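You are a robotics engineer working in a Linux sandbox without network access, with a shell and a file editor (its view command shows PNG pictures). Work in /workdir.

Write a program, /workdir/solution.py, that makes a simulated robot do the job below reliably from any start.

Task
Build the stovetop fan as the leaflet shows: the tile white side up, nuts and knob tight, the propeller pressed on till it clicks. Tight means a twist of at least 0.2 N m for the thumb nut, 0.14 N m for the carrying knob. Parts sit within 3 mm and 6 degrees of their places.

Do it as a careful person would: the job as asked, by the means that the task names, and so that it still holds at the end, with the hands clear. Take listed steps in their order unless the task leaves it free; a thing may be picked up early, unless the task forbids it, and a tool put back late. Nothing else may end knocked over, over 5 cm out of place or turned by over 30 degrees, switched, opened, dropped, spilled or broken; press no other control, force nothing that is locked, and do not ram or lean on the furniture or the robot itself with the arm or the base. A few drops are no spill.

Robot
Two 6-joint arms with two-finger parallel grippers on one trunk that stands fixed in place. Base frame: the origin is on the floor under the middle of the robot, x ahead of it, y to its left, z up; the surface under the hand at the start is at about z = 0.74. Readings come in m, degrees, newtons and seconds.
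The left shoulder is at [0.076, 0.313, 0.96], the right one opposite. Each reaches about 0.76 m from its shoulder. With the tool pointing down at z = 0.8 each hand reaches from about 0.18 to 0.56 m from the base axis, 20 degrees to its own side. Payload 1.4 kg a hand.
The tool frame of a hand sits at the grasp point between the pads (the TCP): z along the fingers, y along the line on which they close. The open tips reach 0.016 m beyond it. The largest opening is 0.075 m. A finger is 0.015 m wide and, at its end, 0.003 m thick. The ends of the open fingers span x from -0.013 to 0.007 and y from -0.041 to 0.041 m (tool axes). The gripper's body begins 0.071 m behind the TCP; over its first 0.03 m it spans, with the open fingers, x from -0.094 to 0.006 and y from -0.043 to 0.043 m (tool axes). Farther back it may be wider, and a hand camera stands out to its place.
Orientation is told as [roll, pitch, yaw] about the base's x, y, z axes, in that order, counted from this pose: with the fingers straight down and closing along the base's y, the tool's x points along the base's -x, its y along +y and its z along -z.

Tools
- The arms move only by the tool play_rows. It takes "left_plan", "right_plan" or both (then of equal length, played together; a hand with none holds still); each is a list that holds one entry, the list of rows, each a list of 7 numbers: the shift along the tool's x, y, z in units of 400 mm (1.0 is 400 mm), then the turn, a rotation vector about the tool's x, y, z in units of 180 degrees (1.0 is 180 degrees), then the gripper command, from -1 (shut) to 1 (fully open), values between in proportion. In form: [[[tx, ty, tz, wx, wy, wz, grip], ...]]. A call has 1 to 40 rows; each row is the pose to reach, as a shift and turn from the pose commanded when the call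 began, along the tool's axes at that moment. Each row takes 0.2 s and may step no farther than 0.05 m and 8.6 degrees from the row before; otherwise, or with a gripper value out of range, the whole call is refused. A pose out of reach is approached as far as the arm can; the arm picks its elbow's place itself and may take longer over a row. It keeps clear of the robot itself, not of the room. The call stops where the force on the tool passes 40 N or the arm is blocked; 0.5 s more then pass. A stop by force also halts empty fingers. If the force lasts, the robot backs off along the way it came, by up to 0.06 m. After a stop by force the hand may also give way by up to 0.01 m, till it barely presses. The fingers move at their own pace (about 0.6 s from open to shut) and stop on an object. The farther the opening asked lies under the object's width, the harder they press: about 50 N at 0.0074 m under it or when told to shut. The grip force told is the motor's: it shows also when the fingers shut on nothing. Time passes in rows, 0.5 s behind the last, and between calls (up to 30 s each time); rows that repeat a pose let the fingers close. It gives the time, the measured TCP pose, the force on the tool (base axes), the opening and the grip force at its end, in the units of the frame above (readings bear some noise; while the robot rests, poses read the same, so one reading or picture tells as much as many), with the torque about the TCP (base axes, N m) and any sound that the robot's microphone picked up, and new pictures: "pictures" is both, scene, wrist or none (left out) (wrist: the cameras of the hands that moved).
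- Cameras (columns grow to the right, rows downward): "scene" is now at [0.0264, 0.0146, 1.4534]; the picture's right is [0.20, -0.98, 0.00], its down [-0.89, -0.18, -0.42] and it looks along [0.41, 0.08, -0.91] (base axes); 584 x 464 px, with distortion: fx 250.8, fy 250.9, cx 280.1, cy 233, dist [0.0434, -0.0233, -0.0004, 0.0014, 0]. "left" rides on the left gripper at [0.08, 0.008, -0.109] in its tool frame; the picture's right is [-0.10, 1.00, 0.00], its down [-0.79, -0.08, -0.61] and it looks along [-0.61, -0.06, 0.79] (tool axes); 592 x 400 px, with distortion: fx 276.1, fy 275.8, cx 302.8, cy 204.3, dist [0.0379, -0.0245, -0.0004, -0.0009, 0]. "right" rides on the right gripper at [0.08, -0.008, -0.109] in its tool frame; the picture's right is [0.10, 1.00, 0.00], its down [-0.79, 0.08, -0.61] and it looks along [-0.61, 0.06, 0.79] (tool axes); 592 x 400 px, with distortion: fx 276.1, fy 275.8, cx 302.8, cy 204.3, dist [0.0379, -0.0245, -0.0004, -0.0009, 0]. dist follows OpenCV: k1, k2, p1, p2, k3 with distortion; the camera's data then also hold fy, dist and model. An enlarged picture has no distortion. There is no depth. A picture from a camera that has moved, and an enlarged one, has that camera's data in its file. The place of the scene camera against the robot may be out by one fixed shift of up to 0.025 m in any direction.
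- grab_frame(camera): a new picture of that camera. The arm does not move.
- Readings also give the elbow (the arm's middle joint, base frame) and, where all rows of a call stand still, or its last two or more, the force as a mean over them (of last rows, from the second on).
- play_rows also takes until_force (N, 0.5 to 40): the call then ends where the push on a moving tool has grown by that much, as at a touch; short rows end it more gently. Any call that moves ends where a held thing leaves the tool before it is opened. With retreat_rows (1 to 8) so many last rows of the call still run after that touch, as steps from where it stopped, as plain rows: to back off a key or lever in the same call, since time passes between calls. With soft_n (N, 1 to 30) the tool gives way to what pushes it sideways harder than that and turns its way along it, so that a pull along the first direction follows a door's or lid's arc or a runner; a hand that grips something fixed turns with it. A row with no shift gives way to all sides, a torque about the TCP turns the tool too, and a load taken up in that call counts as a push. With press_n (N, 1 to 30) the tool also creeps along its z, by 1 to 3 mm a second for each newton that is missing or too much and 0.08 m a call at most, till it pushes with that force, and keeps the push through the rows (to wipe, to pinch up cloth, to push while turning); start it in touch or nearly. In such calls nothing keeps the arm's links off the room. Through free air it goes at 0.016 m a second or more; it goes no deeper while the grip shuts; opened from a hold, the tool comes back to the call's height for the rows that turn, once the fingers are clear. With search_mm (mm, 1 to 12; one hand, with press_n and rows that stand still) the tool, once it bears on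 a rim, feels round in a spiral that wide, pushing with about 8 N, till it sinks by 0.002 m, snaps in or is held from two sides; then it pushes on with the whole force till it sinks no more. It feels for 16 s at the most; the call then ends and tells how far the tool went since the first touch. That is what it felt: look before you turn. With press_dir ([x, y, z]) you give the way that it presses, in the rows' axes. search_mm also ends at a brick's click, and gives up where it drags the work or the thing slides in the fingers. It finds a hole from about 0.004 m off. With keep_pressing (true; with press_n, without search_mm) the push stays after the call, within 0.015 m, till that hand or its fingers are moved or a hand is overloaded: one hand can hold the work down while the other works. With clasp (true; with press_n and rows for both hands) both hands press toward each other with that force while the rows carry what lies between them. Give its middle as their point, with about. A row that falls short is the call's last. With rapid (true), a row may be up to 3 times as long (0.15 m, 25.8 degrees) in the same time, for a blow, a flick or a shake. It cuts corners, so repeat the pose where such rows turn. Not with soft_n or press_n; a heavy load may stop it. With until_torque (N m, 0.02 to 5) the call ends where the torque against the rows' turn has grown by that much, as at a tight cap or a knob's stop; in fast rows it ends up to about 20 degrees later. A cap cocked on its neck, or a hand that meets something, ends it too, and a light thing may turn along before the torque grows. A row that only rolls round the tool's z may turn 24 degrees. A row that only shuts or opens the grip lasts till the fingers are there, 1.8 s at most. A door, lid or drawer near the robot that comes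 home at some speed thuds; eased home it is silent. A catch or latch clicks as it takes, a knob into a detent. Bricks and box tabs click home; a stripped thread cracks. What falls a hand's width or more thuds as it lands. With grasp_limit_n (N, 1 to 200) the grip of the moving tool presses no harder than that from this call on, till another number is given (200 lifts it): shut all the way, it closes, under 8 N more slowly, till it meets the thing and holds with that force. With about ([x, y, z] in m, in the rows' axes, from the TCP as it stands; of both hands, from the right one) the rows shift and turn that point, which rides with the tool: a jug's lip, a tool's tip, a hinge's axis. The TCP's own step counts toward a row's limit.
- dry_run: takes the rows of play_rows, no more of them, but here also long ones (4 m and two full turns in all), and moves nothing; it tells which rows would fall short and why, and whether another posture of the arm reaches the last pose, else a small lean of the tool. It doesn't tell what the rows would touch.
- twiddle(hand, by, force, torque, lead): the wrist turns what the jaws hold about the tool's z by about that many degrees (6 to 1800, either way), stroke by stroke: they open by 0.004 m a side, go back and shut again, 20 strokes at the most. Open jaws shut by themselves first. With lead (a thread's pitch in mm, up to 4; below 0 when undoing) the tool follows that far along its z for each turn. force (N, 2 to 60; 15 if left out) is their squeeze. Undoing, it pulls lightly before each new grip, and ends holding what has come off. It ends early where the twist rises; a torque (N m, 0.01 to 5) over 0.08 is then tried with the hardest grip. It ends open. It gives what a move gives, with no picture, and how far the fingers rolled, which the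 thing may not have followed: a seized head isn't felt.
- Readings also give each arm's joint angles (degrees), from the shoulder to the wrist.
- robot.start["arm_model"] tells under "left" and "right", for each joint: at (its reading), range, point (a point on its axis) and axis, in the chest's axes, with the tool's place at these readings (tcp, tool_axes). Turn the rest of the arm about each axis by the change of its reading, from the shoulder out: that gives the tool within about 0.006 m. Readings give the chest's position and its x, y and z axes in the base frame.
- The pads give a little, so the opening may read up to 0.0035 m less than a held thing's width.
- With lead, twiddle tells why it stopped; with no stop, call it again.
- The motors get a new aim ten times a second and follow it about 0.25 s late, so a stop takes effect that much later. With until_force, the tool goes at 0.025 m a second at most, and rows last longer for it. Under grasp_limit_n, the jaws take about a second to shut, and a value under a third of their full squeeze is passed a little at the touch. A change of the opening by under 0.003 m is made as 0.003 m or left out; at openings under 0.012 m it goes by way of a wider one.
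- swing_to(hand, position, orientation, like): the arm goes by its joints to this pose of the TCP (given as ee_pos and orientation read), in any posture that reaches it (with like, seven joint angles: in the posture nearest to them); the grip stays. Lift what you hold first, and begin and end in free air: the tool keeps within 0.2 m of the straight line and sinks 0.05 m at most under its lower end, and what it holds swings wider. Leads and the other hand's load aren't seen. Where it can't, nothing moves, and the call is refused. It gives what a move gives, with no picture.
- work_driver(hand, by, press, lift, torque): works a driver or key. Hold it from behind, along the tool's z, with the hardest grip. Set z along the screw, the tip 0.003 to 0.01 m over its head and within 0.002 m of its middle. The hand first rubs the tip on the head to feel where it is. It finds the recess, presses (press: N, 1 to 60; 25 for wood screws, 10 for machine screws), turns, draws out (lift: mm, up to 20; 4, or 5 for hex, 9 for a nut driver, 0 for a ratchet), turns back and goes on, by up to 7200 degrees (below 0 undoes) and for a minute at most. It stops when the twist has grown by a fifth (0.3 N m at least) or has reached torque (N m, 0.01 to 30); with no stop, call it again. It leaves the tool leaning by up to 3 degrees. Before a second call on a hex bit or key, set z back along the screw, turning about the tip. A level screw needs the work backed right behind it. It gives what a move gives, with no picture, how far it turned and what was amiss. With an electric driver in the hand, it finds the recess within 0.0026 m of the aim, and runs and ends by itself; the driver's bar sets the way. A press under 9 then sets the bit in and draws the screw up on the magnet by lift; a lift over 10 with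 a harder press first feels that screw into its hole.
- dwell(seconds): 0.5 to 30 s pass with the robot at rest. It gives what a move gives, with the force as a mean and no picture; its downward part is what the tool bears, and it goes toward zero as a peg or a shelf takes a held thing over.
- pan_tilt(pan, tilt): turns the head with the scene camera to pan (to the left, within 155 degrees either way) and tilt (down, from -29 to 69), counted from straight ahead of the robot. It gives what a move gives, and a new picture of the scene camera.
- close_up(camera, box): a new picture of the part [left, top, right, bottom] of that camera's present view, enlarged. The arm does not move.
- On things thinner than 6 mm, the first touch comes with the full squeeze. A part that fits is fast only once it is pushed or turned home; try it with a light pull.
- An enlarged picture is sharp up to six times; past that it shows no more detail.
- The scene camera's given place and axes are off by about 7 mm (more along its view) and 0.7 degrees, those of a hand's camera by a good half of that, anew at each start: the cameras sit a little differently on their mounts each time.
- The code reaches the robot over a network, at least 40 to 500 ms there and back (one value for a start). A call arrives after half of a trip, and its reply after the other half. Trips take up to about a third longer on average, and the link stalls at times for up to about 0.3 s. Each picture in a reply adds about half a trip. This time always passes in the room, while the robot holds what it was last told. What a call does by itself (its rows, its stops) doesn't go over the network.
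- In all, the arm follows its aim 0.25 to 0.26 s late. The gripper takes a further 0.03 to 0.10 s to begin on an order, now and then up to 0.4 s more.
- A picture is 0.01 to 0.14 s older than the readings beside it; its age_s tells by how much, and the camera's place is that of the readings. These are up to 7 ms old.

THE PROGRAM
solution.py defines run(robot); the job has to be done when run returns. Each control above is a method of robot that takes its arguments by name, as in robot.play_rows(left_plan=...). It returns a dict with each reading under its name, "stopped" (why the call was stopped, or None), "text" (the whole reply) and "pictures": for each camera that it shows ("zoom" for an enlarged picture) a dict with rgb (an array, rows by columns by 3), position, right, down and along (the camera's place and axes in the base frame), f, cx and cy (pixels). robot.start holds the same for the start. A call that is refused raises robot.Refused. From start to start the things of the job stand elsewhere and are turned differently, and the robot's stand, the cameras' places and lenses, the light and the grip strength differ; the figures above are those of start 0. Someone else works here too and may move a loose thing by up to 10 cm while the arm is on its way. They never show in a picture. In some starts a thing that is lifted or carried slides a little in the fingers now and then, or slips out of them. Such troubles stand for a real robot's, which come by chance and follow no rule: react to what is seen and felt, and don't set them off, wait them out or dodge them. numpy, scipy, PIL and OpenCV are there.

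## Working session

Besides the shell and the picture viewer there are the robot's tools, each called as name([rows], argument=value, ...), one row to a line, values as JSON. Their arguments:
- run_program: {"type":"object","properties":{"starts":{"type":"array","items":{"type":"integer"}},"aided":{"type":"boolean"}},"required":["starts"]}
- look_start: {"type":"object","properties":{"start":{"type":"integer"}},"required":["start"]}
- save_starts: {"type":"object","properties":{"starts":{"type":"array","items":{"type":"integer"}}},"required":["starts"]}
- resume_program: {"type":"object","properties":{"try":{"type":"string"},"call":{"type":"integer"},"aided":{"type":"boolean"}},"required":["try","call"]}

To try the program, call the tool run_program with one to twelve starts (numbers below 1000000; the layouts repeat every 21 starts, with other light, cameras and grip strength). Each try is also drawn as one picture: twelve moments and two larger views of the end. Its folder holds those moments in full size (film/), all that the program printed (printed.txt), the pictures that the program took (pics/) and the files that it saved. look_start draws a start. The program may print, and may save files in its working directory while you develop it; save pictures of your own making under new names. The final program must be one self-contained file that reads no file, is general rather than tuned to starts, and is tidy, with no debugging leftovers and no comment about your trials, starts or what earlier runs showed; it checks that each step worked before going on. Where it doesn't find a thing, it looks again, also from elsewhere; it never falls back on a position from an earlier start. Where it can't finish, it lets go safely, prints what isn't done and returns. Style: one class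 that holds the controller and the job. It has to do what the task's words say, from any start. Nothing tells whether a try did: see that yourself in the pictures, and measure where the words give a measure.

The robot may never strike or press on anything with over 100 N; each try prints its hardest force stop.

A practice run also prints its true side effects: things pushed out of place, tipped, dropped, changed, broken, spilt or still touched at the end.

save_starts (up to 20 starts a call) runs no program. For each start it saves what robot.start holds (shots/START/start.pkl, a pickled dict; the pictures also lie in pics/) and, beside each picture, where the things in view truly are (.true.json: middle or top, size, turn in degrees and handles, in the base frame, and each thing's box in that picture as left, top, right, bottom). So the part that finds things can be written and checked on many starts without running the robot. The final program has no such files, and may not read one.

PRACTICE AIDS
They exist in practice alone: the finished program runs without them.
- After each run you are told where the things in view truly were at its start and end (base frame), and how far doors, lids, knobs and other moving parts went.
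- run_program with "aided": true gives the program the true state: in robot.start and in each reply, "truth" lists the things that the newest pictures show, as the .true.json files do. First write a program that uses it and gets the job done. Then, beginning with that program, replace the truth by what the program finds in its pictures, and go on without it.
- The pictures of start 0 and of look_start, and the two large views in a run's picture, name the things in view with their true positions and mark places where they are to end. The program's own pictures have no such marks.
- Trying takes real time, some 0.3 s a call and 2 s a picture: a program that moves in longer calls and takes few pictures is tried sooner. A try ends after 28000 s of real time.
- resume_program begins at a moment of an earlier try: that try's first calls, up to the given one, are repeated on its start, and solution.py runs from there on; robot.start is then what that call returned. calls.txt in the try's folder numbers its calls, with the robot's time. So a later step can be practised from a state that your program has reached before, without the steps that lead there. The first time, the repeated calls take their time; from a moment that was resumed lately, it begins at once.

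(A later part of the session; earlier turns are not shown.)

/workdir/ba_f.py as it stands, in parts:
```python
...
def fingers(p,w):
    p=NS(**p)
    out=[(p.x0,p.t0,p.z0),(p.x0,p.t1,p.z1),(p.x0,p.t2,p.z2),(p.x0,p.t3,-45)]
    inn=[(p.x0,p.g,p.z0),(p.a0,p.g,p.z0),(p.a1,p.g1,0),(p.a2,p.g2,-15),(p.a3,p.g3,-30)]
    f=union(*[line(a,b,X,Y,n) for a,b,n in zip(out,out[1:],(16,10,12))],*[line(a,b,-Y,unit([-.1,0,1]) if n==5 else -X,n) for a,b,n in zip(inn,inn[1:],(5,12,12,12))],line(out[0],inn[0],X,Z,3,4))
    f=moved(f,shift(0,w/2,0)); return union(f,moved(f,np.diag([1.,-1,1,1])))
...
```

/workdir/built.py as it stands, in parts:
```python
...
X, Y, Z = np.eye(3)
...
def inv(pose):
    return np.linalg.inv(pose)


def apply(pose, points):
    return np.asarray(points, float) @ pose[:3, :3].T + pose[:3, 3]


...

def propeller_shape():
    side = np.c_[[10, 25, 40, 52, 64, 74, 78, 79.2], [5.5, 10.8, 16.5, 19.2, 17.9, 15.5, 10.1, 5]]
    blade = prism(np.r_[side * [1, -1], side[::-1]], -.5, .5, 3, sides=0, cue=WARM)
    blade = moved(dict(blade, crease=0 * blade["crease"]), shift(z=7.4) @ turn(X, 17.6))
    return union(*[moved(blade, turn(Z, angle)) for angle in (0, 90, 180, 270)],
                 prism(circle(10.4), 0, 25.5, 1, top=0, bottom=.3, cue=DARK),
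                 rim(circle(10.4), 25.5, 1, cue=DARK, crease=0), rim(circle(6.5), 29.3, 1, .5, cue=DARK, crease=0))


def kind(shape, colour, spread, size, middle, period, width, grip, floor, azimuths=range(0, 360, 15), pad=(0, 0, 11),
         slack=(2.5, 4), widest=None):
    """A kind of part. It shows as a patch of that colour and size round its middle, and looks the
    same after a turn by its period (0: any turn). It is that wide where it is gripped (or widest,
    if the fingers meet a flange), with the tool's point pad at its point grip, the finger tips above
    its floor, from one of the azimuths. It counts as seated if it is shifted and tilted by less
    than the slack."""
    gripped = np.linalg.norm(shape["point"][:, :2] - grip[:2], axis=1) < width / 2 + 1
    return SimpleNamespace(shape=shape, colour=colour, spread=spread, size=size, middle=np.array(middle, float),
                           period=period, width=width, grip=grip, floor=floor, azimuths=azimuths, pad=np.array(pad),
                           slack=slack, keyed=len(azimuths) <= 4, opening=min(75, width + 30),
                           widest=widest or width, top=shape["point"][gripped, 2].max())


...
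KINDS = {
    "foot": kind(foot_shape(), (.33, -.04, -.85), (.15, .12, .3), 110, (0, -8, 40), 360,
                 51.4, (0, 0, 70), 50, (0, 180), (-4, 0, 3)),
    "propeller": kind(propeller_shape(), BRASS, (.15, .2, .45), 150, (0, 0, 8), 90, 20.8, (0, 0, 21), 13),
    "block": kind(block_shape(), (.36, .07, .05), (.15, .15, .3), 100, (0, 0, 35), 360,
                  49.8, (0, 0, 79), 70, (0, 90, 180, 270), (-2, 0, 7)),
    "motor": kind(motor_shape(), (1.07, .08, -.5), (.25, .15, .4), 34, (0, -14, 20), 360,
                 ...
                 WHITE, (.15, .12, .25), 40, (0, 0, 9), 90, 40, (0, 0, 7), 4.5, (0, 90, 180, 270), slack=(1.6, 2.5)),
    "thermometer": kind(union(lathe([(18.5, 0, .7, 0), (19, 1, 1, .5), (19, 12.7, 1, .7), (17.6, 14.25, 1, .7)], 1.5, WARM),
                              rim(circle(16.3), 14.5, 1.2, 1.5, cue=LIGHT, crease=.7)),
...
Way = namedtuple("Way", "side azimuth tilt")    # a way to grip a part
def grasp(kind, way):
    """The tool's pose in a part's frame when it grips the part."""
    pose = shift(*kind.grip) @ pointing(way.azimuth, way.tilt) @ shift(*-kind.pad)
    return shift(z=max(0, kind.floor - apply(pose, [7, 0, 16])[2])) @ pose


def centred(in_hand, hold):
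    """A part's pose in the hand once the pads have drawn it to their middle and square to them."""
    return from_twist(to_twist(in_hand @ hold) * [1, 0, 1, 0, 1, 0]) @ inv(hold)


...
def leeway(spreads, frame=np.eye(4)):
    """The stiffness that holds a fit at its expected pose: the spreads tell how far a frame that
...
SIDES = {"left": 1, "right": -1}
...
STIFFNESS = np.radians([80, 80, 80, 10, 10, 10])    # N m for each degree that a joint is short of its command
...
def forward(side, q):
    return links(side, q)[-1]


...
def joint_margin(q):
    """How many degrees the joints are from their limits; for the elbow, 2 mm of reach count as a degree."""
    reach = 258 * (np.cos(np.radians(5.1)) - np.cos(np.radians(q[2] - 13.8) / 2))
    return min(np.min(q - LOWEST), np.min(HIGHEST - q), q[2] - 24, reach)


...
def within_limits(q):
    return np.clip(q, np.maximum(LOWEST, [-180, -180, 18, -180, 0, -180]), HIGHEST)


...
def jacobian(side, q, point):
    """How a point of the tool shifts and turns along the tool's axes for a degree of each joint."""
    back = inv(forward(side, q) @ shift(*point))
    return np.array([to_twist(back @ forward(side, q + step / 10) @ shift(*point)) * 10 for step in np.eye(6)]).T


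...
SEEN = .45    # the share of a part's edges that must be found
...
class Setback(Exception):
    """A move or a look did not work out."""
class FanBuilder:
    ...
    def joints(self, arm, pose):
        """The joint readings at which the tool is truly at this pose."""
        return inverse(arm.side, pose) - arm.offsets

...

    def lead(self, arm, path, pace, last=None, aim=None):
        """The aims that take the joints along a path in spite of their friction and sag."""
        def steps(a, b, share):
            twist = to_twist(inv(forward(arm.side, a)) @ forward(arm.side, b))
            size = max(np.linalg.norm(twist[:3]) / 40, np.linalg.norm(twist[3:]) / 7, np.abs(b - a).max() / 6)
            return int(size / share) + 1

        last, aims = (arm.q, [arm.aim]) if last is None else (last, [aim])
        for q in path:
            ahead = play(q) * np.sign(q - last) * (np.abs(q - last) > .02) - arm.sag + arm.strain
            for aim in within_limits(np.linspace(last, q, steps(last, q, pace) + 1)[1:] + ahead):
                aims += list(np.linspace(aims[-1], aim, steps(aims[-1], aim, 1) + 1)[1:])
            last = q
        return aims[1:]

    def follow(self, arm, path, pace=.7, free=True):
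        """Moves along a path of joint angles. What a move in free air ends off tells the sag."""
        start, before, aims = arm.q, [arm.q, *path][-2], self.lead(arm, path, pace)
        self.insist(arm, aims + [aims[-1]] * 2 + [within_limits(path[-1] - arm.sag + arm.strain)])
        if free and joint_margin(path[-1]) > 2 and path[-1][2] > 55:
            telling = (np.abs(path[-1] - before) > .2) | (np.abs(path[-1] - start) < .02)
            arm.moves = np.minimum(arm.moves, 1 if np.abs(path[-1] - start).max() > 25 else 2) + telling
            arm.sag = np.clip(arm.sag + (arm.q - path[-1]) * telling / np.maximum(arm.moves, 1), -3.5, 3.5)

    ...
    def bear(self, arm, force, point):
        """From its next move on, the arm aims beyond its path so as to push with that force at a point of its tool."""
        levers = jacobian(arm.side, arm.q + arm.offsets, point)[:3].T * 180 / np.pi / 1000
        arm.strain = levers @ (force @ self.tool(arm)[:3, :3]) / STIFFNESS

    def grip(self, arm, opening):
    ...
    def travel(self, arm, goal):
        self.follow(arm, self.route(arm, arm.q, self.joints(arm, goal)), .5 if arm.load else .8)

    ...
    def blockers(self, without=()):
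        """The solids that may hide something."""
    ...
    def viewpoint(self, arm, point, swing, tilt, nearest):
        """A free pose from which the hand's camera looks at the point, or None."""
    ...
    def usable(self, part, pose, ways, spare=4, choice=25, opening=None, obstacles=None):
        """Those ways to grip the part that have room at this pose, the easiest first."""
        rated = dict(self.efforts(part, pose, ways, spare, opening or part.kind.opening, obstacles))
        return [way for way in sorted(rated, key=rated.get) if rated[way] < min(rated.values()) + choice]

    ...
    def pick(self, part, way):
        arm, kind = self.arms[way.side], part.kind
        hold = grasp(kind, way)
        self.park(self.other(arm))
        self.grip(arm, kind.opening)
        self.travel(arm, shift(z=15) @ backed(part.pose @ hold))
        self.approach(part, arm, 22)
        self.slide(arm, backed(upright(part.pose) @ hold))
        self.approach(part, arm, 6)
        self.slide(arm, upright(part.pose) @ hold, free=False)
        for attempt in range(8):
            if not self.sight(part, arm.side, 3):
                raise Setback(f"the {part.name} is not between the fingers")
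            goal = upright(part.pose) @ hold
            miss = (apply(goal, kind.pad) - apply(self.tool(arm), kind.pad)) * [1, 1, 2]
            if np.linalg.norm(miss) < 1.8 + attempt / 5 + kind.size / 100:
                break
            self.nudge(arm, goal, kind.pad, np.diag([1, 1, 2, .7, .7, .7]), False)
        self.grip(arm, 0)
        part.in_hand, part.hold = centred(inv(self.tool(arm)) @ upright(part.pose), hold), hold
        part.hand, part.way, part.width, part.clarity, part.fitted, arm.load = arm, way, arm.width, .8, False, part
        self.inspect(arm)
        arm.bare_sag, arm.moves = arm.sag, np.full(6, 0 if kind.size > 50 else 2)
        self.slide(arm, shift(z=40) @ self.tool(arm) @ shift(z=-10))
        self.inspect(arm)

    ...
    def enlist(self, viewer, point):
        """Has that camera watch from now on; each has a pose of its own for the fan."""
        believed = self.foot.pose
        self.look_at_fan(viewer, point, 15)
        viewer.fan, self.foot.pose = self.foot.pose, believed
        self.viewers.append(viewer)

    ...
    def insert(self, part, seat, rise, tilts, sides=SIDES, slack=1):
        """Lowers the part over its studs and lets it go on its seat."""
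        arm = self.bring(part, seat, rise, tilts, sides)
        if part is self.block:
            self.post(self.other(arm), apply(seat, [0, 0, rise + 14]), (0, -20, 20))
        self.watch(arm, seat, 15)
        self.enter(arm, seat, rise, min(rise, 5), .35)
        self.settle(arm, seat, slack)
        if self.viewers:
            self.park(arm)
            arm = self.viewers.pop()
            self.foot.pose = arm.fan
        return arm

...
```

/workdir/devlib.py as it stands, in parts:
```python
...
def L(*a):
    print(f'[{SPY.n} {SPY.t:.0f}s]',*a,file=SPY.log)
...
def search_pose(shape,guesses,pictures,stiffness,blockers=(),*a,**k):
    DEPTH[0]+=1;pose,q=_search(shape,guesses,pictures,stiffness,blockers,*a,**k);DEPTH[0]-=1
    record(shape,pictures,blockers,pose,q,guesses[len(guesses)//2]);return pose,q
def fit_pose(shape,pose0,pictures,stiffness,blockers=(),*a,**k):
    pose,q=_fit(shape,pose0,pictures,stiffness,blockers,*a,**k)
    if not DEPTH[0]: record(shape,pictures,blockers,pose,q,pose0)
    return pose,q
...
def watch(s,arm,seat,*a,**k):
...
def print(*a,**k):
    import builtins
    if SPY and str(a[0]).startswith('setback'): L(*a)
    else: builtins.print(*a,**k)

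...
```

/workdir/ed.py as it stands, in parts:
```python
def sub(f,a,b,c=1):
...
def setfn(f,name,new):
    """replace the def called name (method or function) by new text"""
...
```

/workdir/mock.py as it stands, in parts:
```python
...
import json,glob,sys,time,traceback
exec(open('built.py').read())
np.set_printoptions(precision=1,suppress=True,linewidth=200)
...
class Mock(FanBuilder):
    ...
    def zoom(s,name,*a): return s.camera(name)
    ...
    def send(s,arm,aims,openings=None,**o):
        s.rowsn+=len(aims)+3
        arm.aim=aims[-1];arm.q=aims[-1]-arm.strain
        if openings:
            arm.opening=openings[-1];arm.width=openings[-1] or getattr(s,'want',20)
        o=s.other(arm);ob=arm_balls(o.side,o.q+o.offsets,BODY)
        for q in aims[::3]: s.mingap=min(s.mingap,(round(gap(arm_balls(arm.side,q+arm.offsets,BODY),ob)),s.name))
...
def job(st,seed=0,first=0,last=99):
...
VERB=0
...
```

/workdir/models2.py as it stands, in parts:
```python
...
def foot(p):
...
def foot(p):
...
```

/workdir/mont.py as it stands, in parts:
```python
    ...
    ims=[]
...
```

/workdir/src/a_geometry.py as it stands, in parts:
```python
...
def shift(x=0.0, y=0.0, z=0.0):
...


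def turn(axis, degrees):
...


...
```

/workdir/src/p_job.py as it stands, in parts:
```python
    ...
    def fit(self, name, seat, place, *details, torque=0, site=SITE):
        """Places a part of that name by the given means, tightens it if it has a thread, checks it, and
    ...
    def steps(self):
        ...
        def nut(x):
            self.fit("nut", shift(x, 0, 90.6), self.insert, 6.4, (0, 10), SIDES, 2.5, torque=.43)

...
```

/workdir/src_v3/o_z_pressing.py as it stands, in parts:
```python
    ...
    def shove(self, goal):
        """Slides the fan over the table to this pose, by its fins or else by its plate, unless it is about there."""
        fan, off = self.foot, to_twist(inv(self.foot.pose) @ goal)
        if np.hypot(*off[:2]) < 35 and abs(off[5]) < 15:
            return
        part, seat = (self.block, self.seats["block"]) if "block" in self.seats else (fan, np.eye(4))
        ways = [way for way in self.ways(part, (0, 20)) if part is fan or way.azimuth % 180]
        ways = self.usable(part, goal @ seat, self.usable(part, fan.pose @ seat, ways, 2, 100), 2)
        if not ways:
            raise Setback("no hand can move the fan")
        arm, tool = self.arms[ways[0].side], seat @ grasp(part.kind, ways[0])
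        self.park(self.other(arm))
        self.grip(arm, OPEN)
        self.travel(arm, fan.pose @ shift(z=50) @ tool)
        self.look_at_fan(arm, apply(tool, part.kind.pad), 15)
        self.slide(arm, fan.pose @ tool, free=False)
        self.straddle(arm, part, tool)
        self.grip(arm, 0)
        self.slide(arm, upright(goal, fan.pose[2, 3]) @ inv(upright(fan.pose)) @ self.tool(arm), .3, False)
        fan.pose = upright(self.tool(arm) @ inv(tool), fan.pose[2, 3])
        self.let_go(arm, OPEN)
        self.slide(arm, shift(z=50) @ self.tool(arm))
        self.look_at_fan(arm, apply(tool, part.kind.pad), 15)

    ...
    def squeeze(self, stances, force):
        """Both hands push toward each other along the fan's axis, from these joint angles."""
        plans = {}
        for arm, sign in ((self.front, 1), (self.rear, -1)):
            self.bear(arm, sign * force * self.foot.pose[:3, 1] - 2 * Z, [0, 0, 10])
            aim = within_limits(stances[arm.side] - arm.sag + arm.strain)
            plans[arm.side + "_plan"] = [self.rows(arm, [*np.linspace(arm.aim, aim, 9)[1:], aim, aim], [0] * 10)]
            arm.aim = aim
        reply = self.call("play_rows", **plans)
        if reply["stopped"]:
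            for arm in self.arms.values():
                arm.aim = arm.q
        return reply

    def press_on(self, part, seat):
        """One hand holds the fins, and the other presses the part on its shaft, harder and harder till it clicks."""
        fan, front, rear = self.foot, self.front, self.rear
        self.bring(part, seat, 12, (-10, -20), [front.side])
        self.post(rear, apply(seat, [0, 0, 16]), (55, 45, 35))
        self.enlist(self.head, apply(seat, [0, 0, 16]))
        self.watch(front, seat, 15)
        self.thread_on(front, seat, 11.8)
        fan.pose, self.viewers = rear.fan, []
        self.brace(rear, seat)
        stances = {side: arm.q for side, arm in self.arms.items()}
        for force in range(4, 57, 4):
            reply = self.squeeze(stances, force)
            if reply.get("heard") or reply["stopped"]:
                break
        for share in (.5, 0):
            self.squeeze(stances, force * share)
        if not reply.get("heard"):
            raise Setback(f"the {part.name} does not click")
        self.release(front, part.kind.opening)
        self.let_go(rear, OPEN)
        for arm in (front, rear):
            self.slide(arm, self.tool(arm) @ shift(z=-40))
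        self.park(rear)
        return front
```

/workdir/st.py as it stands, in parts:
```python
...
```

```bash
cd /workdir; for f in runs/06[89]_*/log.txt; do python3 - "$f" <<'E'
import sys,re
f=sys.argv[1];L=open(f).read().split('\n');pk=0;last=''
for i,l in enumerate(L):
    if 'PICK' in l: pk+=1;last=l;li=i
    if 'setback' in l and 'held thing left' in l:
        n=last.split()[3]
        prev=[x for x in L[max(0,i-12):i] if f'fit {n}' in x][-1:]
        nxt=[x for x in L[i:i+70] if f'fit {n}' in x][:3]
        print(f[5:-8],'pick#',pk,last[:62],'|',l[:14],'moves since',sum(f' {n} d' in x for x in L[li:i]));
        for x in prev+nxt: print('     ',x[:85])
E
done
```

```text
068_start1 pick# 8 [360 568s] PICK block ('left', 0, 20) [540.01 201.35] | [376 595s] set moves since 1
      [375 592s]   fit block q=0.81 at [531.57 206.23 772.03] yaw -82.1 tilt 2.2 d [-0.02 -
      [390 603s]   fit block q=0.45 at [519.17 199.85 740.07] yaw 98.4 tilt 0.8 d [ -7.88 -
      [391 603s]   fit block q=0.43 at [516.27 226.66 738.51] yaw 99.0 tilt 0.2 d [-24.23  
      [392 603s]   fit block q=0.21 at [555.21 233.47 735.2 ] yaw -159.5 tilt 0.7 d [30.29 
068_start1 pick# 10 [460 714s] PICK nut ('right', 10, 0) [ 494.28 -286.31] | [476 741s] set moves since 0
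      [475 739s]   fit nut q=0.75 at [ 491.31 -288.34  737.4 ] yaw -2.0 tilt 0.9 d [-0.12  
      [494 751s]   fit nut q=0.79 at [ 366.98 -324.4   740.61] yaw -2.7 tilt 0.0 d [-0.55  
      [495 751s]   fit nut q=0.75 at [ 477.31 -321.55  741.45] yaw -4.6 tilt 0.0 d [-1.06 -
      [498 768s]   fit nut q=0.71 at [ 362.66 -326.89  738.18] yaw -2.7 tilt 0.8 d [-4.2  -
069_start0 pick# 2 [92 161s] PICK nut ('left', 300, 20) [399.89 -77.79] | [104 181s] set moves since 0
      [103 178s]   fit nut q=0.76 at [398.77 -79.69 743.33] yaw 5.7 tilt 1.4 d [ 1.07 -1.48
      [127 193s]   fit nut q=0.72 at [398.4  -75.07 739.98] yaw -3.0 tilt 0.4 d [-1.1  -0.1
      [128 193s]   fit nut q=0.77 at [ 367.37 -215.44  740.72] yaw -0.8 tilt 0.3 d [-1.17  
      [131 220s]   fit nut q=0.78 at [396.86 -76.59 743.75] yaw -3.0 tilt 0.2 d [-1.47 -1.5
069_start12 pick# 13 [548 767s] PICK nut ('right', 0, 0) [ 392.03 -290.7 ] | [560 790s] set moves since 1
      [559 785s]   fit nut q=0.73 at [ 390.79 -293.    787.7 ] yaw 6.4 tilt 0.6 d [ 0.29  0
      [576 796s]   fit nut q=0.80 at [ 663.31 -120.91  741.23] yaw 5.1 tilt 0.2 d [-1.82 -0
      [577 796s]   fit nut q=0.50 at [ 876.25 -502.51  740.36] yaw 0.6 tilt 0.1 d [-2.58 -6
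      [578 796s]   fit nut q=0.68 at [ 336.01 -416.75  741.59] yaw -6.1 tilt 0.2 d [-1.57 -
069_start4 pick# 5 [215 316s] PICK spacer ('left', 0, 0) [436.24 259.33] | [227 332s] set moves since 0
      [226 330s]   fit spacer q=0.85 at [436.33 258.77 737.7 ] yaw -5.4 tilt 0.7 d [ 0.2   
      [246 341s]   fit spacer q=0.88 at [437.25 264.05 737.93] yaw 2.5 tilt 0.0 d [ 0.69 -0
      [247 341s]   fit spacer q=0.89 at [518.34 381.52 739.39] yaw -3.4 tilt 0.0 d [-0.56 -
      [252 356s]   fit spacer q=0.87 at [434.71 265.65 738.3 ] yaw 2.5 tilt 0.3 d [-2.47  1
069_start4 pick# 11 [595 931s] PICK nut ('right', 30, 0) [ 283.89 -239.66] | [609 951s] set moves since 0
      [608 949s]   fit nut q=0.71 at [ 280.8  -242.98  741.26] yaw 1.4 tilt 1.1 d [-0.4  -0
      [627 961s]   fit nut q=0.75 at [ 288.82 -237.97  740.13] yaw 2.8 tilt 0.3 d [-0.86  0
      [630 973s]   fit nut q=0.68 at [ 286.43 -240.52  740.41] yaw 2.8 tilt 0.8 d [-2.51 -2
      [632 975s]   fit nut q=0.68 at [ 286.94 -240.11  739.4 ] yaw 2.8 tilt 0.9 d [ 0.55  0
069_start5 pick# 11 [447 577s] PICK block ('left', 0, 20) [540.17 160.7 ] | [459 596s] set moves since 0
      [458 594s]   fit block q=0.88 at [537.27 160.53 738.56] yaw -87.0 tilt 0.2 d [-0.01 -
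      [473 604s]   fit block q=0.50 at [533.21 153.07 740.45] yaw 92.5 tilt 0.4 d [ -9.19 -
      [474 604s]   fit block q=0.33 at [532.43 181.96 739.62] yaw 92.7 tilt 0.6 d [-10.25  
      [475 604s]   fit block q=0.16 at [573.83 179.79 740.7 ] yaw 13.4 tilt 0.3 d [  34.66 
069_start9 pick# 9 [360 612s] PICK block ('left', 90, 0) [494.32 383.88] | [372 638s] set moves since 1
      [371 633s]   fit block q=0.73 at [491.64 382.75 777.78] yaw -144.0 tilt 1.3 d [ 0.01 
      [386 645s]   fit block q=0.33 at [530.9  233.8  735.28] yaw 66.2 tilt 0.8 d [  13.85 
      [396 670s]   fit block q=0.18 at [-1.33 -3.36 85.36] yaw -0.3 tilt 0.8 d [-1.33 -3.36
      [396 670s]   fit block q=0.19 at [ 7.27  1.08 85.59] yaw -1.5 tilt 1.6 d [ 7.27  1.08
```

```bash
cd /workdir; python3 st.py 069 | cut -c1-250; sed -n '/STEP 5/,/setback/p' runs/069_start0/log.txt | grep -E "WATCH|fit spacer" | cut -c1-150 | tail -30
```

```text
start0   2:r40/1/8    3:l0/1/11    4:l0/1/7     5:l0/3/24!   6:l20/1/14   7:r0/1/6     8:r0/1/7     9:l10/1/13   10:r40/1/9   11:/0/0!!!!!!
start1   2:r35/1/10   3:l0/1/11    4:l0/1/10    5:l20/1/10   6:l10/1/8!   7:r0/1/10    8:r0/2/26!!  9:r10/1/5    10:r40/1/15  11:r-10/0/0!!!!!!
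start2   2:r35/1/9    3:l0/1/10    4:l0/1/6     5:l10/1/9    6:l20/3/29   7:r0/2/13    8:r0/1/10    9:l10/1/19   10:r40/1/9   11:/0/0!!!!!!
start4   2:r40/1/9    3:l10/1/8    4:l0/1/6!    5:l0/1/6     6:l20/1/14   7:r0/1/6     8:r0/1/6!    9:l10/1/6    10:r40/1/9   11:/0/0!!!!!!
start5   2:r35/1/9    3:l10/1/8    4:l0/1/7     5:l0/1/17    6:l0/2/22!!  7:r0/1/6     8:r0/5/27!   9:l10/1/5    10:r40/1/8   11:/0/0!!!!!!
start7   2:r40/1/8    3:l0/1/10    4:l0/1/7     5:l0/1/7     6:l20/2/18   7:r0/9/57!!  8:r0/9/76!!!!!!
start8   2:r40/1/8    3:l20/1/12!  4:l0/1/8     5:l20/1/10   6:l20/1/17   7:r0/1/7     8:r0/2/15    9:l10/1/5    10:r40/1/8   11:/0/0!!!!!!
start9   2:r35/1/8    3:l0/1/11    4:l0/1/6     5:l20/1/8    6:l0/0/0!!!!!!
start12  2:r35/1/11   3:l0/2/21!   4:l0/1/7     5:l20/1/6    6:l10/1/9    7:r0/4/20!   8:r0/1/26!!!!!!
start16  2:r40/1/11   3:l10/1/10!  4:l0/1/11    5:l10/1/15   6:l0/4/38    7:r0/1/6     8:r0/1/10    9:l10/1/5    10:r40/1/9   11:/0/0!!!!!!
start17  2:r35/1/10   3:r0/1/11    4:l0/1/7     5:l20/1/16   6:l20/1/28!  7:r0/1/8     8:r0/1/7     9:l0/0/0!!!!!!
start18  2:r40/1/9    3:l0/1/12    4:l0/1/7     5:l0/1/7!    6:l20/1/9    7:r0/1/7     8:r0/6/51    9:l0/1/5     10:r40/2/24! 11:/0/0!!!!!!
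[374 618s]   fit spacer q=0.67 at [306.73  74.33 854.1 ] yaw -44.2 tilt 0.7 d [-3.26  0.38  6.46  0.07 -0.78  0.01]
[374 618s]   fit spacer q=0.68 at [306.7   74.37 854.18] yaw -44.2 tilt 0.6 d [-3.3   0.4   6.55  0.11 -0.79  0.02]
[374 618s] WATCH spacer [-3.74  0.03  9.77] tilt [-0.8  0. ] yaw 1.9 q 0.68 fan [349.9  28.2 741.1] [-0.3 -0.4]
[377 621s]   fit spacer q=0.65 at [310.2   71.29 848.79] yaw -44.0 tilt 0.8 d [ 0.47 -0.13 -1.15 -0.15  0.69 -0.11]
[377 621s] WATCH spacer [ 0.77 -0.01  4.28] tilt [0.2 0.2] yaw 2.0 q 0.65 fan [350.2  28.6 741.1] [-0.4 -0.5]
[380 624s]   fit spacer q=0.66 at [310.22  70.72 848.64] yaw -44.0 tilt 0.8 d [ 0.16  0.01 -0.31 -0.09 -0.14  0.02]
[380 624s] WATCH spacer [0.97 0.03 4.02] tilt [-0.   0.3] yaw 2.0 q 0.66 fan [350.2  28.1 741.3] [-0.3 -0.4]
[383 627s]   fit spacer q=0.68 at [309.08  71.11 848.77] yaw -44.1 tilt 0.7 d [-0.65  0.1   1.4   0.18 -0.42 -0.02]
[383 627s] WATCH spacer [0.44 0.05 5.47] tilt [0.1 0.1] yaw 2.0 q 0.68 fan [349.2  28.1 739.9] [-0.4 -0.4]
[386 630s]   fit spacer q=0.67 at [309.15  70.75 850.33] yaw -44.0 tilt 0.8 d [-0.06 -0.02  0.06 -0.02  0.18 -0.02]
[386 630s] WATCH spacer [ 0.27 -0.06  5.5 ] tilt [0.3 0.1] yaw 2.3 q 0.67 fan [349.6  27.6 741.5] [-0.3 -0.4]
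[389 632s]   fit spacer q=0.66 at [309.67  70.22 849.15] yaw -43.9 tilt 0.9 d [ 0.46 -0.04 -0.91 -0.06  0.16  0.01]
[389 632s] WATCH spacer [ 0.97 -0.17  4.54] tilt [0.4 0.2] yaw 2.3 q 0.66 fan [349.7  27.7 741.3] [-0.3 -0.4]
[392 635s]   fit spacer q=0.67 at [309.63  70.39 849.38] yaw -44.0 tilt 0.9 d [-0.13  0.02  0.22  0.05  0.07  0.01]
[392 635s] WATCH spacer [ 0.82 -0.09  4.76] tilt [0.4 0.1] yaw 2.1 q 0.67 fan [349.7  27.7 741.3] [-0.3 -0.4]
[395 638s]   fit spacer q=0.67 at [309.64  70.15 849.31] yaw -44.1 tilt 0.9 d [ 0.07 -0.03 -0.15 -0.14 -0.15  0.01]
[395 638s] WATCH spacer [ 0.95 -0.02  4.59] tilt [0.2 0.3] yaw 2.0 q 0.67 fan [349.6  27.5 741.4] [-0.3 -0.4]
[398 641s]   fit spacer q=0.65 at [309.75  69.98 848.85] yaw -44.1 tilt 0.9 d [ 0.27 -0.01 -0.52  0.1   0.06 -0.01]
[398 641s] WATCH spacer [ 1.24 -0.05  4.01] tilt [0.3 0.2] yaw 2.0 q 0.65 fan [349.5  27.7 741.5] [-0.4 -0.4]
[401 644s]   fit spacer q=0.70 at [308.94  70.71 848.62] yaw -44.2 tilt 1.0 d [-0.47  0.05  0.96  0.01 -0.17  0.01]
[401 644s] WATCH spacer [ 0.78 -0.08  5.1 ] tilt [0.4 0.1] yaw 2.0 q 0.70 fan [348.8  28.2 740. ] [-0.5 -0.4]
[404 647s]   fit spacer q=0.64 at [307.22  72.8  852.34] yaw -44.0 tilt 0.6 d [-1.09  0.15  2.39 -0.06 -1.11 -0.04]
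[404 647s] WATCH spacer [-2.77 -0.32  7.76] tilt [-0.6  0.1] yaw 2.2 q 0.64 fan [349.4  28.3 741.2] [-0.4 -0.4]
[407 649s]   fit spacer q=0.65 at [307.21  72.83 853.17] yaw -44.2 tilt 0.9 d [-0.72  0.09  1.62 -0.05 -0.8  -0.13]
[407 649s] WATCH spacer [-3.21 -0.11  8.95] tilt [-1.1  0.2] yaw 2.0 q 0.65 fan [349.6  27.9 740.8] [-0.4 -0.4]
[410 652s]   fit spacer q=0.60 at [306.97  72.72 852.79] yaw -44.1 tilt 0.8 d [-0.2   0.09  0.53 -0.13 -0.34 -0.11]
[410 652s] WATCH spacer [-3.53 -0.26  9.32] tilt [-0.6  0.4] yaw 2.1 q 0.60 fan [349.7  27.6 740.1] [-0.4 -0.4]
[413 655s]   fit spacer q=0.50 at [306.5   73.85 856.15] yaw -44.2 tilt 0.9 d [-1.45  0.27  3.35 -0.1  -1.13 -0.11]
[413 655s] WATCH spacer [-4.76 -0.07 12.67] tilt [-0.5  0.5] yaw 2.0 q 0.50 fan [349.9  27.6 740.2] [-0.3 -0.4]
[416 658s]   fit spacer q=0.43 at [304.98  75.4  861.72] yaw -44.1 tilt 1.4 d [-2.54 -0.05  5.6  -0.2  -0.64 -0.13]
```

```bash
cd /workdir; F=runs/069_start0/fits; python3 mont.py tmp/m.png 3 0.8 $(ls $F/036?_spacer0.jpg | head -1) $F/0374_spacer0.jpg $F/0401_spacer0.jpg $F/0404_spacer0.jpg $F/0410_spacer0.jpg $F/0416_spacer0.jpg;  sed -n '/STEP 5/,/setback/p' runs/069_start0/log.txt | grep -v "fit fan" | cut -c1-170 | head -42
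```

```text
[351 586s] STEP 5 the second spacer cpu 83
[351 586s] PICK spacer ('left', 0, 0) [409.31 308.49]
[353 593s]     mv l  d [-41.6  45.5 -38.5  23.6   1.3  -1.9] err [-0.11  0.31  0.27 -0.37 -0.05  0.02] mm [-1.   0.5 -2.9] F [-2.1 -0.4 -0.1] sag [-0.   0.1  0.1  0.  -0.
[354 593s]   fit spacer q=0.87 at [402.68 309.   739.92] yaw -3.3 tilt 0.2 d [-6.65  0.13 -0.04  0.11 -0.13 -0.  ]
[355 596s]     mv l  d [-0.   0.3  2.8 -3.1  0.2 -0.1] err [-0.04  0.22 -0.43  0.47 -0.1  -0.02] mm [ 0.2 -0.   0.3] F [ 0.9  0.4 -0.1] sag [-0.   0.2 -0.1  0.2 -0.  -0.1
[356 596s]   fit spacer q=0.86 at [403.17 309.42 739.98] yaw -3.3 tilt 0.3 d [ 0.47  0.45  0.06  0.1  -0.09  0.  ]
[357 599s]     mv l  d [-0.   5.   2.3 -7.5  0.2 -0.1] err [-0.01  0.02 -0.06  0.21 -0.12 -0.29] mm [-0.5 -0.1  0.2] F [-0.3 -0.2  0.1] sag [-0.   0.2 -0.1  0.2 -0.  -0.1
[358 599s]   fit spacer q=0.85 at [402.75 309.28 739.72] yaw -3.3 tilt 0.4 d [-0.41 -0.17 -0.26  0.02 -0.08 -0.  ]
[360 601s]   fit spacer q=0.85 at [403.09 309.41 739.22] yaw -3.5 tilt 0.5 d [ 0.39  0.06 -0.6   0.12 -0.41  0.01]
[361 603s]     mv l spacer d [-0.  -6.3 -2.7  9.   0.  -0. ] err [ 0.06  0.13  0.32 -0.4   0.05 -0.01] mm [-0.7 -0.2 -2. ] F [-0.6 -0.1 -0.4] sag [ 0.   0.2  0.1  0.   0.
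[362 603s]   fit spacer q=0.83 at [402.67 309.17 786.99] yaw -3.6 tilt 0.8 d [ 0.17 -0.02 -0.18 -0.04 -0.3  -0.01]
[363 609s]     mv l spacer d [43.6 -6.9 -9.4 17.  -0.2  1.4] err [-0.17  0.35 -0.51  0.58 -0.33  0.26] mm [-0.2  0.   0.3] F [ 0.1  0.1 -0.4] sag [ 0.   0.4 -0.2  0.3  0.
[365 609s]   fit spacer q=0.84 at [310.48  70.65 869.86] yaw -45.4 tilt 0.9 d [-0.18 -0.05  0.04 -0.08  0.21 -0.  ]
[365 609s] WATCH spacer [ 1.41  0.44 54.49] tilt [0.3 0.4] yaw 0.9 q 0.84 fan [349.6  28.  741.1] [-0.3 -0.3]
[366 613s]     mv l spacer d [ 0.3  0.5  3.3 -4.1  0.4  0.3] err [-0.17 -0.15 -0.12  0.05 -0.16  0.17] mm [ 0.8 -0.1  1.3] F [0.7 0.1 0.2] sag [ 0.   0.4 -0.2  0.3  0.  -
[368 613s]   fit spacer q=0.82 at [309.37  70.97 853.67] yaw -45.1 tilt 0.5 d [ 0.02 -0.    0.04  0.09 -0.02  0.  ]
[368 613s] WATCH spacer [0.08 0.38 9.29] tilt [-0.3  0.1] yaw 1.2 q 0.82 fan [349.6  27.5 741. ] [-0.4 -0.3]
[369 615s]     mv l spacer d [ 0.   0.9  0.  -0.6  0.   0.6] err [-0.07 -0.25  0.07 -0.21 -0.03  0.09] mm [ 0.9 -0.4  1. ] F [ 0.9  0.5 -0.1] sag [-0.   0.3 -0.2  0.3  0.
[371 615s]   fit spacer q=0.79 at [310.81  69.23 849.3 ] yaw -44.3 tilt 0.6 d [ 0.02  0.   -0.04 -0.04 -0.15 -0.  ]
[371 615s] WATCH spacer [2.74 0.07 5.  ] tilt [-0.6  0.2] yaw 1.9 q 0.79 fan [349.4  27.9 740.9] [-0.4 -0.4]
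[372 618s]     mv l spacer d [0.  0.  0.2 0.  0.  0. ] err [-0.06  0.01  0.29  0.01  0.04  0.02] mm [-0.9  1.5 -1.1] F [ 0.4  0.2 -0.8] sag [-0.1  0.3 -0.1  0.3  0.  -0. 
[374 618s]   fit spacer q=0.62 at [308.32  72.28 849.56] yaw -44.3 tilt 3.1 d [-0.66  0.08  1.94 -0.14 -3.28 -0.01]
[374 618s]   fit spacer q=0.67 at [306.73  74.33 854.1 ] yaw -44.2 tilt 0.7 d [-3.26  0.38  6.46  0.07 -0.78  0.01]
[374 618s]   fit spacer q=0.68 at [306.7   74.37 854.18] yaw -44.2 tilt 0.6 d [-3.3   0.4   6.55  0.11 -0.79  0.02]
[374 618s] WATCH spacer [-3.74  0.03  9.77] tilt [-0.8  0. ] yaw 1.9 q 0.68 fan [349.9  28.2 741.1] [-0.3 -0.4]
[375 621s]     mv l spacer d [ 0.   2.  -1.5  0.   0.   0.4] err [-0.12 -0.41  0.16  0.13 -0.09 -0.19] mm [-0.2  1.   1.9] F [-0.2 -0.2  0.7] sag [-0.1  0.1 -0.1  0.3 -0.
[377 621s]   fit spacer q=0.65 at [310.2   71.29 848.79] yaw -44.0 tilt 0.8 d [ 0.47 -0.13 -1.15 -0.15  0.69 -0.11]
[377 621s] WATCH spacer [ 0.77 -0.01  4.28] tilt [0.2 0.2] yaw 2.0 q 0.65 fan [350.2  28.6 741.1] [-0.4 -0.5]
[378 624s]     mv l spacer d [ 0.   0.   0.  -0.1  0.   0. ] err [ 0.11 -0.02 -0.01  0.14  0.09  0.08] mm [-0.7 -0.   0.2] F [-0.2 -0.1 -0.1] sag [-0.1  0.1 -0.1  0.3  0.
[380 624s]   fit spacer q=0.66 at [310.22  70.72 848.64] yaw -44.0 tilt 0.8 d [ 0.16  0.01 -0.31 -0.09 -0.14  0.02]
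[380 624s] WATCH spacer [0.97 0.03 4.02] tilt [-0.   0.3] yaw 2.0 q 0.66 fan [350.2  28.1 741.3] [-0.3 -0.4]
[381 627s]     mv l spacer d [0.  2.3 0.  0.  0.  0. ] err [ 0.11 -1.71 -0.59  0.59  0.01  0.05] mm [ 2.5 -3.3 12.3] F [-0.6  0.1  5.1] sag [-0.1  0.1 -0.1  0.3  0.  -0. 
[383 627s]   fit spacer q=0.68 at [309.08  71.11 848.77] yaw -44.1 tilt 0.7 d [-0.65  0.1   1.4   0.18 -0.42 -0.02]
[383 627s] WATCH spacer [0.44 0.05 5.47] tilt [0.1 0.1] yaw 2.0 q 0.68 fan [349.2  28.1 739.9] [-0.4 -0.4]
[384 630s]     mv l spacer d [ 0.1 -0.4 -0.   0.3  0.1  0.1] err [ 0.    0.28 -0.17 -0.09  0.    0.23] mm [ 0.5 -0.7 -1.1] F [ 1.3 -2.2  1. ] sag [-0.1  0.2 -0.1  0.3  0.
[386 630s]   fit spacer q=0.67 at [309.15  70.75 850.33] yaw -44.0 tilt 0.8 d [-0.06 -0.02  0.06 -0.02  0.18 -0.02]
[386 630s] WATCH spacer [ 0.27 -0.06  5.5 ] tilt [0.3 0.1] yaw 2.3 q 0.67 fan [349.6  27.6 741.5] [-0.3 -0.4]
[387 632s]     mv l spacer d [ 0.   0.   0.  -0.3  0.   0. ] err [-0.02  0.01  0.05  0.19 -0.06  0.02] mm [-0.9  0.7 -0.1] F [ 1.1 -1.4  0.4] sag [-0.1  0.2 -0.1  0.4 -0.
[389 632s]   fit spacer q=0.66 at [309.67  70.22 849.15] yaw -43.9 tilt 0.9 d [ 0.46 -0.04 -0.91 -0.06  0.16  0.01]
[389 632s] WATCH spacer [ 0.97 -0.17  4.54] tilt [0.4 0.2] yaw 2.3 q 0.66 fan [349.7  27.7 741.3] [-0.3 -0.4]
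[390 635s]     mv l spacer d [ 0.   0.   0.   0.   0.  -0.3] err [-0.01 -0.03  0.05 -0.04 -0.04  0.13] mm [-0.2 -0.1 -0. ] F [ 1.2 -0.8 -0.6] sag [-0.1  0.2 -0.   0.3 -0.
[392 635s]   fit spacer q=0.67 at [309.63  70.39 849.38] yaw -44.0 tilt 0.9 d [-0.13  0.02  0.22  0.05  0.07  0.01]
```

View /workdir/tmp/m.png

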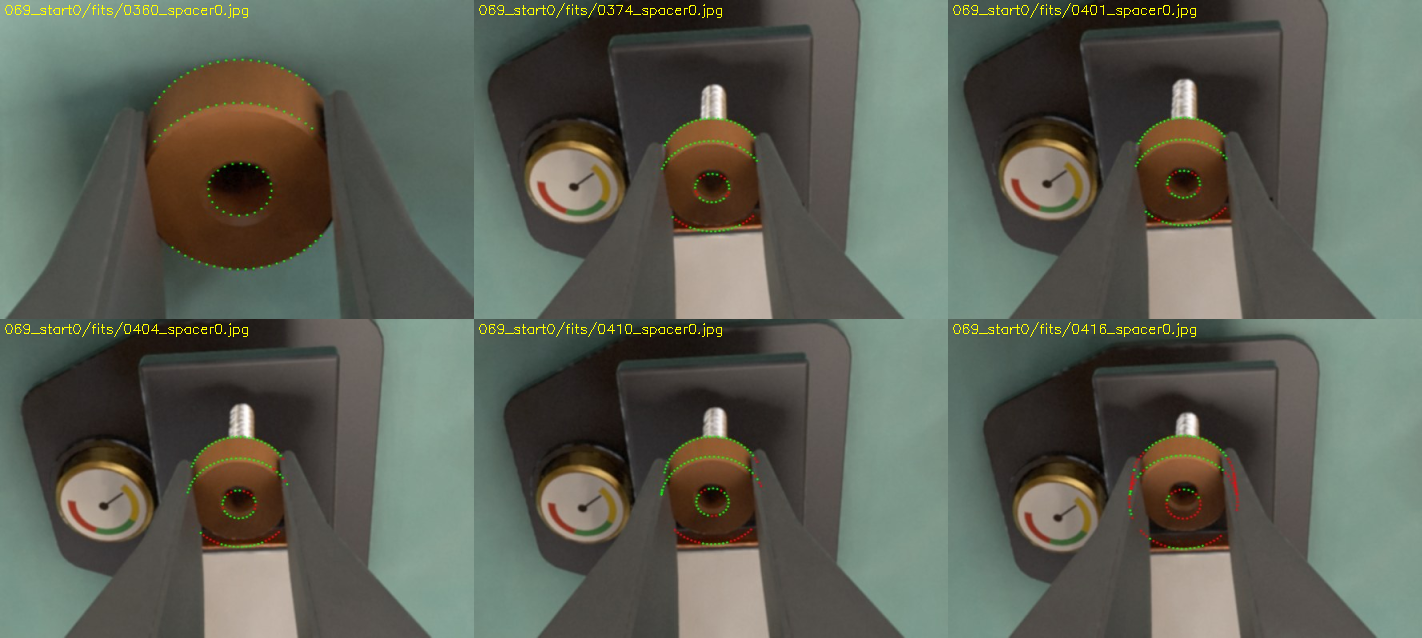

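```bash
cd /workdir; cat > tmp/w.py <<'E'
import pickle,glob,re
exec(open('built.py').read())
np.set_printoptions(precision=2,suppress=True,linewidth=200)
for name,pts in(('foot',[(0,-8,40),(0,-8,25)]),('block',[(0,0,35),(0,0,45)]),('motor',[(0,-14,20)]),('propeller',[(0,0,8)]),('thermometer',[(0,0,8)])):
 for pt in pts:
  A=[];B=[]
  for f in glob.glob('runs/06[789]_*/mv.pkl'):
    try: M=pickle.load(open(f,'rb'))
    except: continue
    P=[(int(m[1]),eval(m[2])) for m in re.finditer(r'\[(\d+) \d+s\] PICK '+name+r' (\(.*?\))',open(f.replace('mv.pkl','log.txt')).read())]
    for n,side,q0,bef,goal,q,s0,strain,load,a,k in M:
        free=(a[1] if len(a)>1 else k.get('free',True))
        if load==name and free and np.abs(goal-q0).max()>20 and not np.any(strain):
            w=Way(*[w for c,w in P if c<n][-1]);p=apply(inv(grasp(KINDS[name],w)),pt)
            T=forward(side,goal)
            lev=jacobian(side,goal,p)[:3].T*180/np.pi/1000
            A.append(lev@(-Z@T[:3,:3])/STIFFNESS);B.append(q-goal+s0)
  A,B=np.array(A),np.array(B);w=(A*B).sum(0)/((A*A).sum(0)+1e-9)
  print(name,pt,len(A),'w per joint',w[1:],'lever rms',np.sqrt((A*A).mean(0))[1:],'resid',(B-A*w).std(0)[1:])
E
python3 tmp/w.py
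```

```text
foot (0, -8, 40) 25 w per joint [  5.72   7.27   3.13   6.35 -10.85] lever rms [0.29 0.17 0.32 0.27 0.03] resid [0.43 0.41 0.4  0.35 0.38]
foot (0, -8, 25) 25 w per joint [  5.73   7.27   3.12   6.36 -10.33] lever rms [0.29 0.17 0.33 0.27 0.03] resid [0.43 0.41 0.4  0.36 0.38]
block (0, 0, 35) 31 w per joint [  3.11   3.43   2.32   3.84 -19.82] lever rms [0.3  0.21 0.45 0.13 0.01] resid [0.39 0.46 0.32 0.28 0.4 ]
block (0, 0, 45) 31 w per joint [  3.11   3.43   2.32   3.84 -21.32] lever rms [0.3  0.21 0.45 0.13 0.01] resid [0.39 0.46 0.32 0.28 0.4 ]
motor (0, -14, 20) 19 w per joint [  1.85   1.11   0.6    3.35 -22.6 ] lever rms [0.29 0.22 0.53 0.07 0.01] resid [0.34 0.22 0.23 0.42 0.38]
propeller (0, 0, 8) 12 w per joint [ 1.15  0.17  1.66  0.8  -6.39] lever rms [0.27 0.16 0.37 0.63 0.06] resid [0.27 0.31 0.63 0.53 0.5 ]
thermometer (0, 0, 8) 35 w per joint [ 1.71  1.05  0.5   2.53 -9.14] lever rms [0.26 0.18 0.57 0.13 0.01] resid [0.33 0.24 0.28 0.25 0.28]
```

```bash
cd /workdir; cp -r src src_v4; python3 - <<'E'
from ed import *
# weight feed-forward
sub('c',"slack=(2.5, 4), widest=None):","slack=(2.5, 4), widest=None, weight=0):")
sub('c',"widest=widest or width, top=","widest=widest or width, weight=weight, top=")
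sub('c',"50, (0, 180), (-4, 0, 3)),","50, (0, 180), (-4, 0, 3), weight=5.5),")
sub('c',"(0, 90, 180, 270), (-2, 0, 7)),","(0, 90, 180, 270), (-2, 0, 7), weight=3),")
sub('k',"""    def lead(self, arm, path, pace, last=None, aim=None):""","""    def give(self, arm, q, point):
        \"\"\"By how many degrees the joints give way to a newton along each of the base's axes at a point of the tool.\"\"\"
        shifts = self.tool(arm, q)[:3, :3] @ jacobian(arm.side, q + arm.offsets, point)[:3]
        return np.degrees(shifts.T) / 1000 / STIFFNESS[:, None]

    def allowance(self, arm, q):
        \"\"\"How far beyond q the joints must aim, for their sag, their load and the push that they are to give.\"\"\"
        part = arm.load
        if part is None or not part.kind.weight:
            return arm.strain - arm.sag
        return arm.strain - arm.sag + self.give(arm, q, apply(part.in_hand, part.kind.middle)) @ Z * part.kind.weight

    def lead(self, arm, path, pace, last=None, aim=None):""")
sub('k',"(np.abs(q - last) > .02) - arm.sag + arm.strain","(np.abs(q - last) > .02) + self.allowance(arm, q)")
sub('k',"[within_limits(path[-1] - arm.sag + arm.strain)]","[within_limits(path[-1] + self.allowance(arm, path[-1]))]")
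sub('k',"""        levers = jacobian(arm.side, arm.q + arm.offsets, point)[:3].T * 180 / np.pi / 1000
        arm.strain = levers @ (force @ self.tool(arm)[:3, :3]) / STIFFNESS
""","""        arm.strain = self.give(arm, arm.q, point) @ force
""")
sub('src/o_z_pressing.py',"stances[arm.side] - arm.sag + arm.strain","stances[arm.side] + self.allowance(arm, arm.q)")
# shove
sub('src/o_z_pressing.py',"""        ways = self.usable(part, goal @ seat, self.usable(part, fan.pose @ seat, ways, 2, 100), 2)
""","""        ways = [way for way in self.usable(part, fan.pose @ seat, ways, 2, 100)
                if joint_margin(self.joints(self.arms[way.side], goal @ seat @ grasp(part.kind, way))) > 8]
""")
# post
setfn('n','post','''
    def post(self, viewer, point, swings, tilts, nearest):
        """Sets a hand's camera where it sees the fan round this point from the side."""
        for swing, tilt in itertools.product(swings, tilts):
            tool = self.viewpoint(viewer, apply(self.foot.pose, point), swing, tilt, nearest)
            if tool is not None:
                self.travel(viewer, tool)
                return self.enlist(viewer, point)
        raise Setback(f"the {viewer.side} camera finds no place to watch from")
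''')
sub('n',"(0, -20, 20))\n        self.watch(arm, seat, 15)\n        self.enter","(0, -20, 20), (30, 20, 10), 230)\n        self.watch(arm, seat, 15)\n        self.enter")
sub('src/o_z_pressing.py',"(55, 45, 35))","(25, 35, 15), (40,), 290)")
sub('src/p_job.py',"self.insert, 6.4, (0, 10), SIDES","self.insert, 6.4, (30, 35, 40), SIDES")
setfn('m','inspect','''
    def inspect(self, arm, picture=None, strict=True, doubt=.5):
        """Checks that the hand holds its part, and finds how it sits between the fingers. It is taken
        to have slid by no more than the doubt, unless a pose farther off fits much better."""
        part = arm.load
        if arm.width < 3 or strict and not part.kind.width - 5 < arm.width < part.kind.widest + 2.5:
            raise Setback(f"the fingers do not hold the {part.name}")
        picture = picture or self.zoom(arm.side, apply(self.tool(arm) @ part.in_hand, part.shape["point"]), 6)
        pad = self.tool(arm) @ shift(*part.kind.pad)
        pose, expected = self.tool(arm) @ part.in_hand, self.tool(arm) @ centred(part.in_hand, part.hold)

        def known(slid):
            return [picture], leeway([slid, .4, slid, .7, min(4, 2 * slid), 1], inv(pose) @ pad), self.blockers([part])

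        found, quality = fit_pose(part.shape, pose, *known(doubt), .55 + doubt / 8, expected)
        if quality < part.clarity - .1:
            guesses = [pad @ turn(Y, angle) @ inv(pad) @ pose for angle in range(-20, 21, 5)]
            other, merit = max(fit_pose(part.shape, pose, *known(4), 3, expected),
                               search_pose(part.shape, guesses, *known(4)), key=lambda fit: fit[1])
            if merit > quality + .1:
                found, quality = other, merit
        if quality >= SEEN:
            part.in_hand, part.clarity = inv(self.tool(arm)) @ found, quality
        elif strict:
            raise Setback(f"the {part.name} does not show between the fingers")
''')
sub('m',"""        self.inspect(arm)
        arm.bare_sag""","""        self.inspect(arm, doubt=4)
        arm.bare_sag""")
sub('m',"""shift(z=-10))
        self.inspect(arm)""","""shift(z=-10))
        self.inspect(arm, doubt=4)""")
E
sed -i 's/arm.aim=aims\[-1\];arm.q=aims\[-1\]-arm.strain/arm.aim=aims[-1];arm.q=aims[-1]-s.allowance(arm,aims[-1]-s.allowance(arm,aims[-1]-s.allowance(arm,aims[-1])))/' mock.py
./mk.sh devlib.py dev_a.py; cat mk.sh; nproc; time OMP_NUM_THREADS=1 python3 - <<'E'
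import sys;sys.argv=['x']
src=open('mock.py').read().split("if __name__")[0];exec(src);VERB=1
for s in (0,1): job(s)
E
```

```text
#!/bin/bash
cd /workdir; python3 - "$@" <<'P'
import sys,glob
parts=[open(f).read().rstrip('\n') for f in sorted(glob.glob('src/*.py'))]
out=''
for p in parts: out+=('' if not out else '\n\n' if p.startswith('    ') else '\n\n\n')+p
open('built.py','w').write(out+'\n')
for f in sys.argv[1:]: out+='\n\n\n'+open(f).read()
open('solution.py','w').write(out.rstrip('\n')+'\n')
P
2
0 r cpu28 gap(86, 'foot1') clip(0, 'tile3', 'withdraw') mot:l90/0 >(420,120) nut:l200/20 >(420,-120) foo:r180/45 >(345,20) the:l45/45 >(540,80) the:r165/40 til:l90/0 spa:l30/0 spa:l90/0 blo:l0/20 nut:r280/30 nut:r120/30 kno:DRAG > kno:l105/50 >(540,440) kno:l105/10 mot:l90/0 >(420,160) mot:r90/45 pro:r285/-10
1 r cpu18 gap(87, 'block6') clip(0, 'tile3', 'withdraw') foo:l0/0 >(345,20) the:r165/35 til:l90/0 spa:l270/0 spa:l330/20 blo:l90/30 >(540,200) blo:l0/20 nut:r320/30 nut:r180/30 kno:r45/50 >(500,-80) kno:r45/10 mot:r90/40 pro:r195/-10
real	0m46.692s
user	0m46.305s
sys	0m0.106s
```

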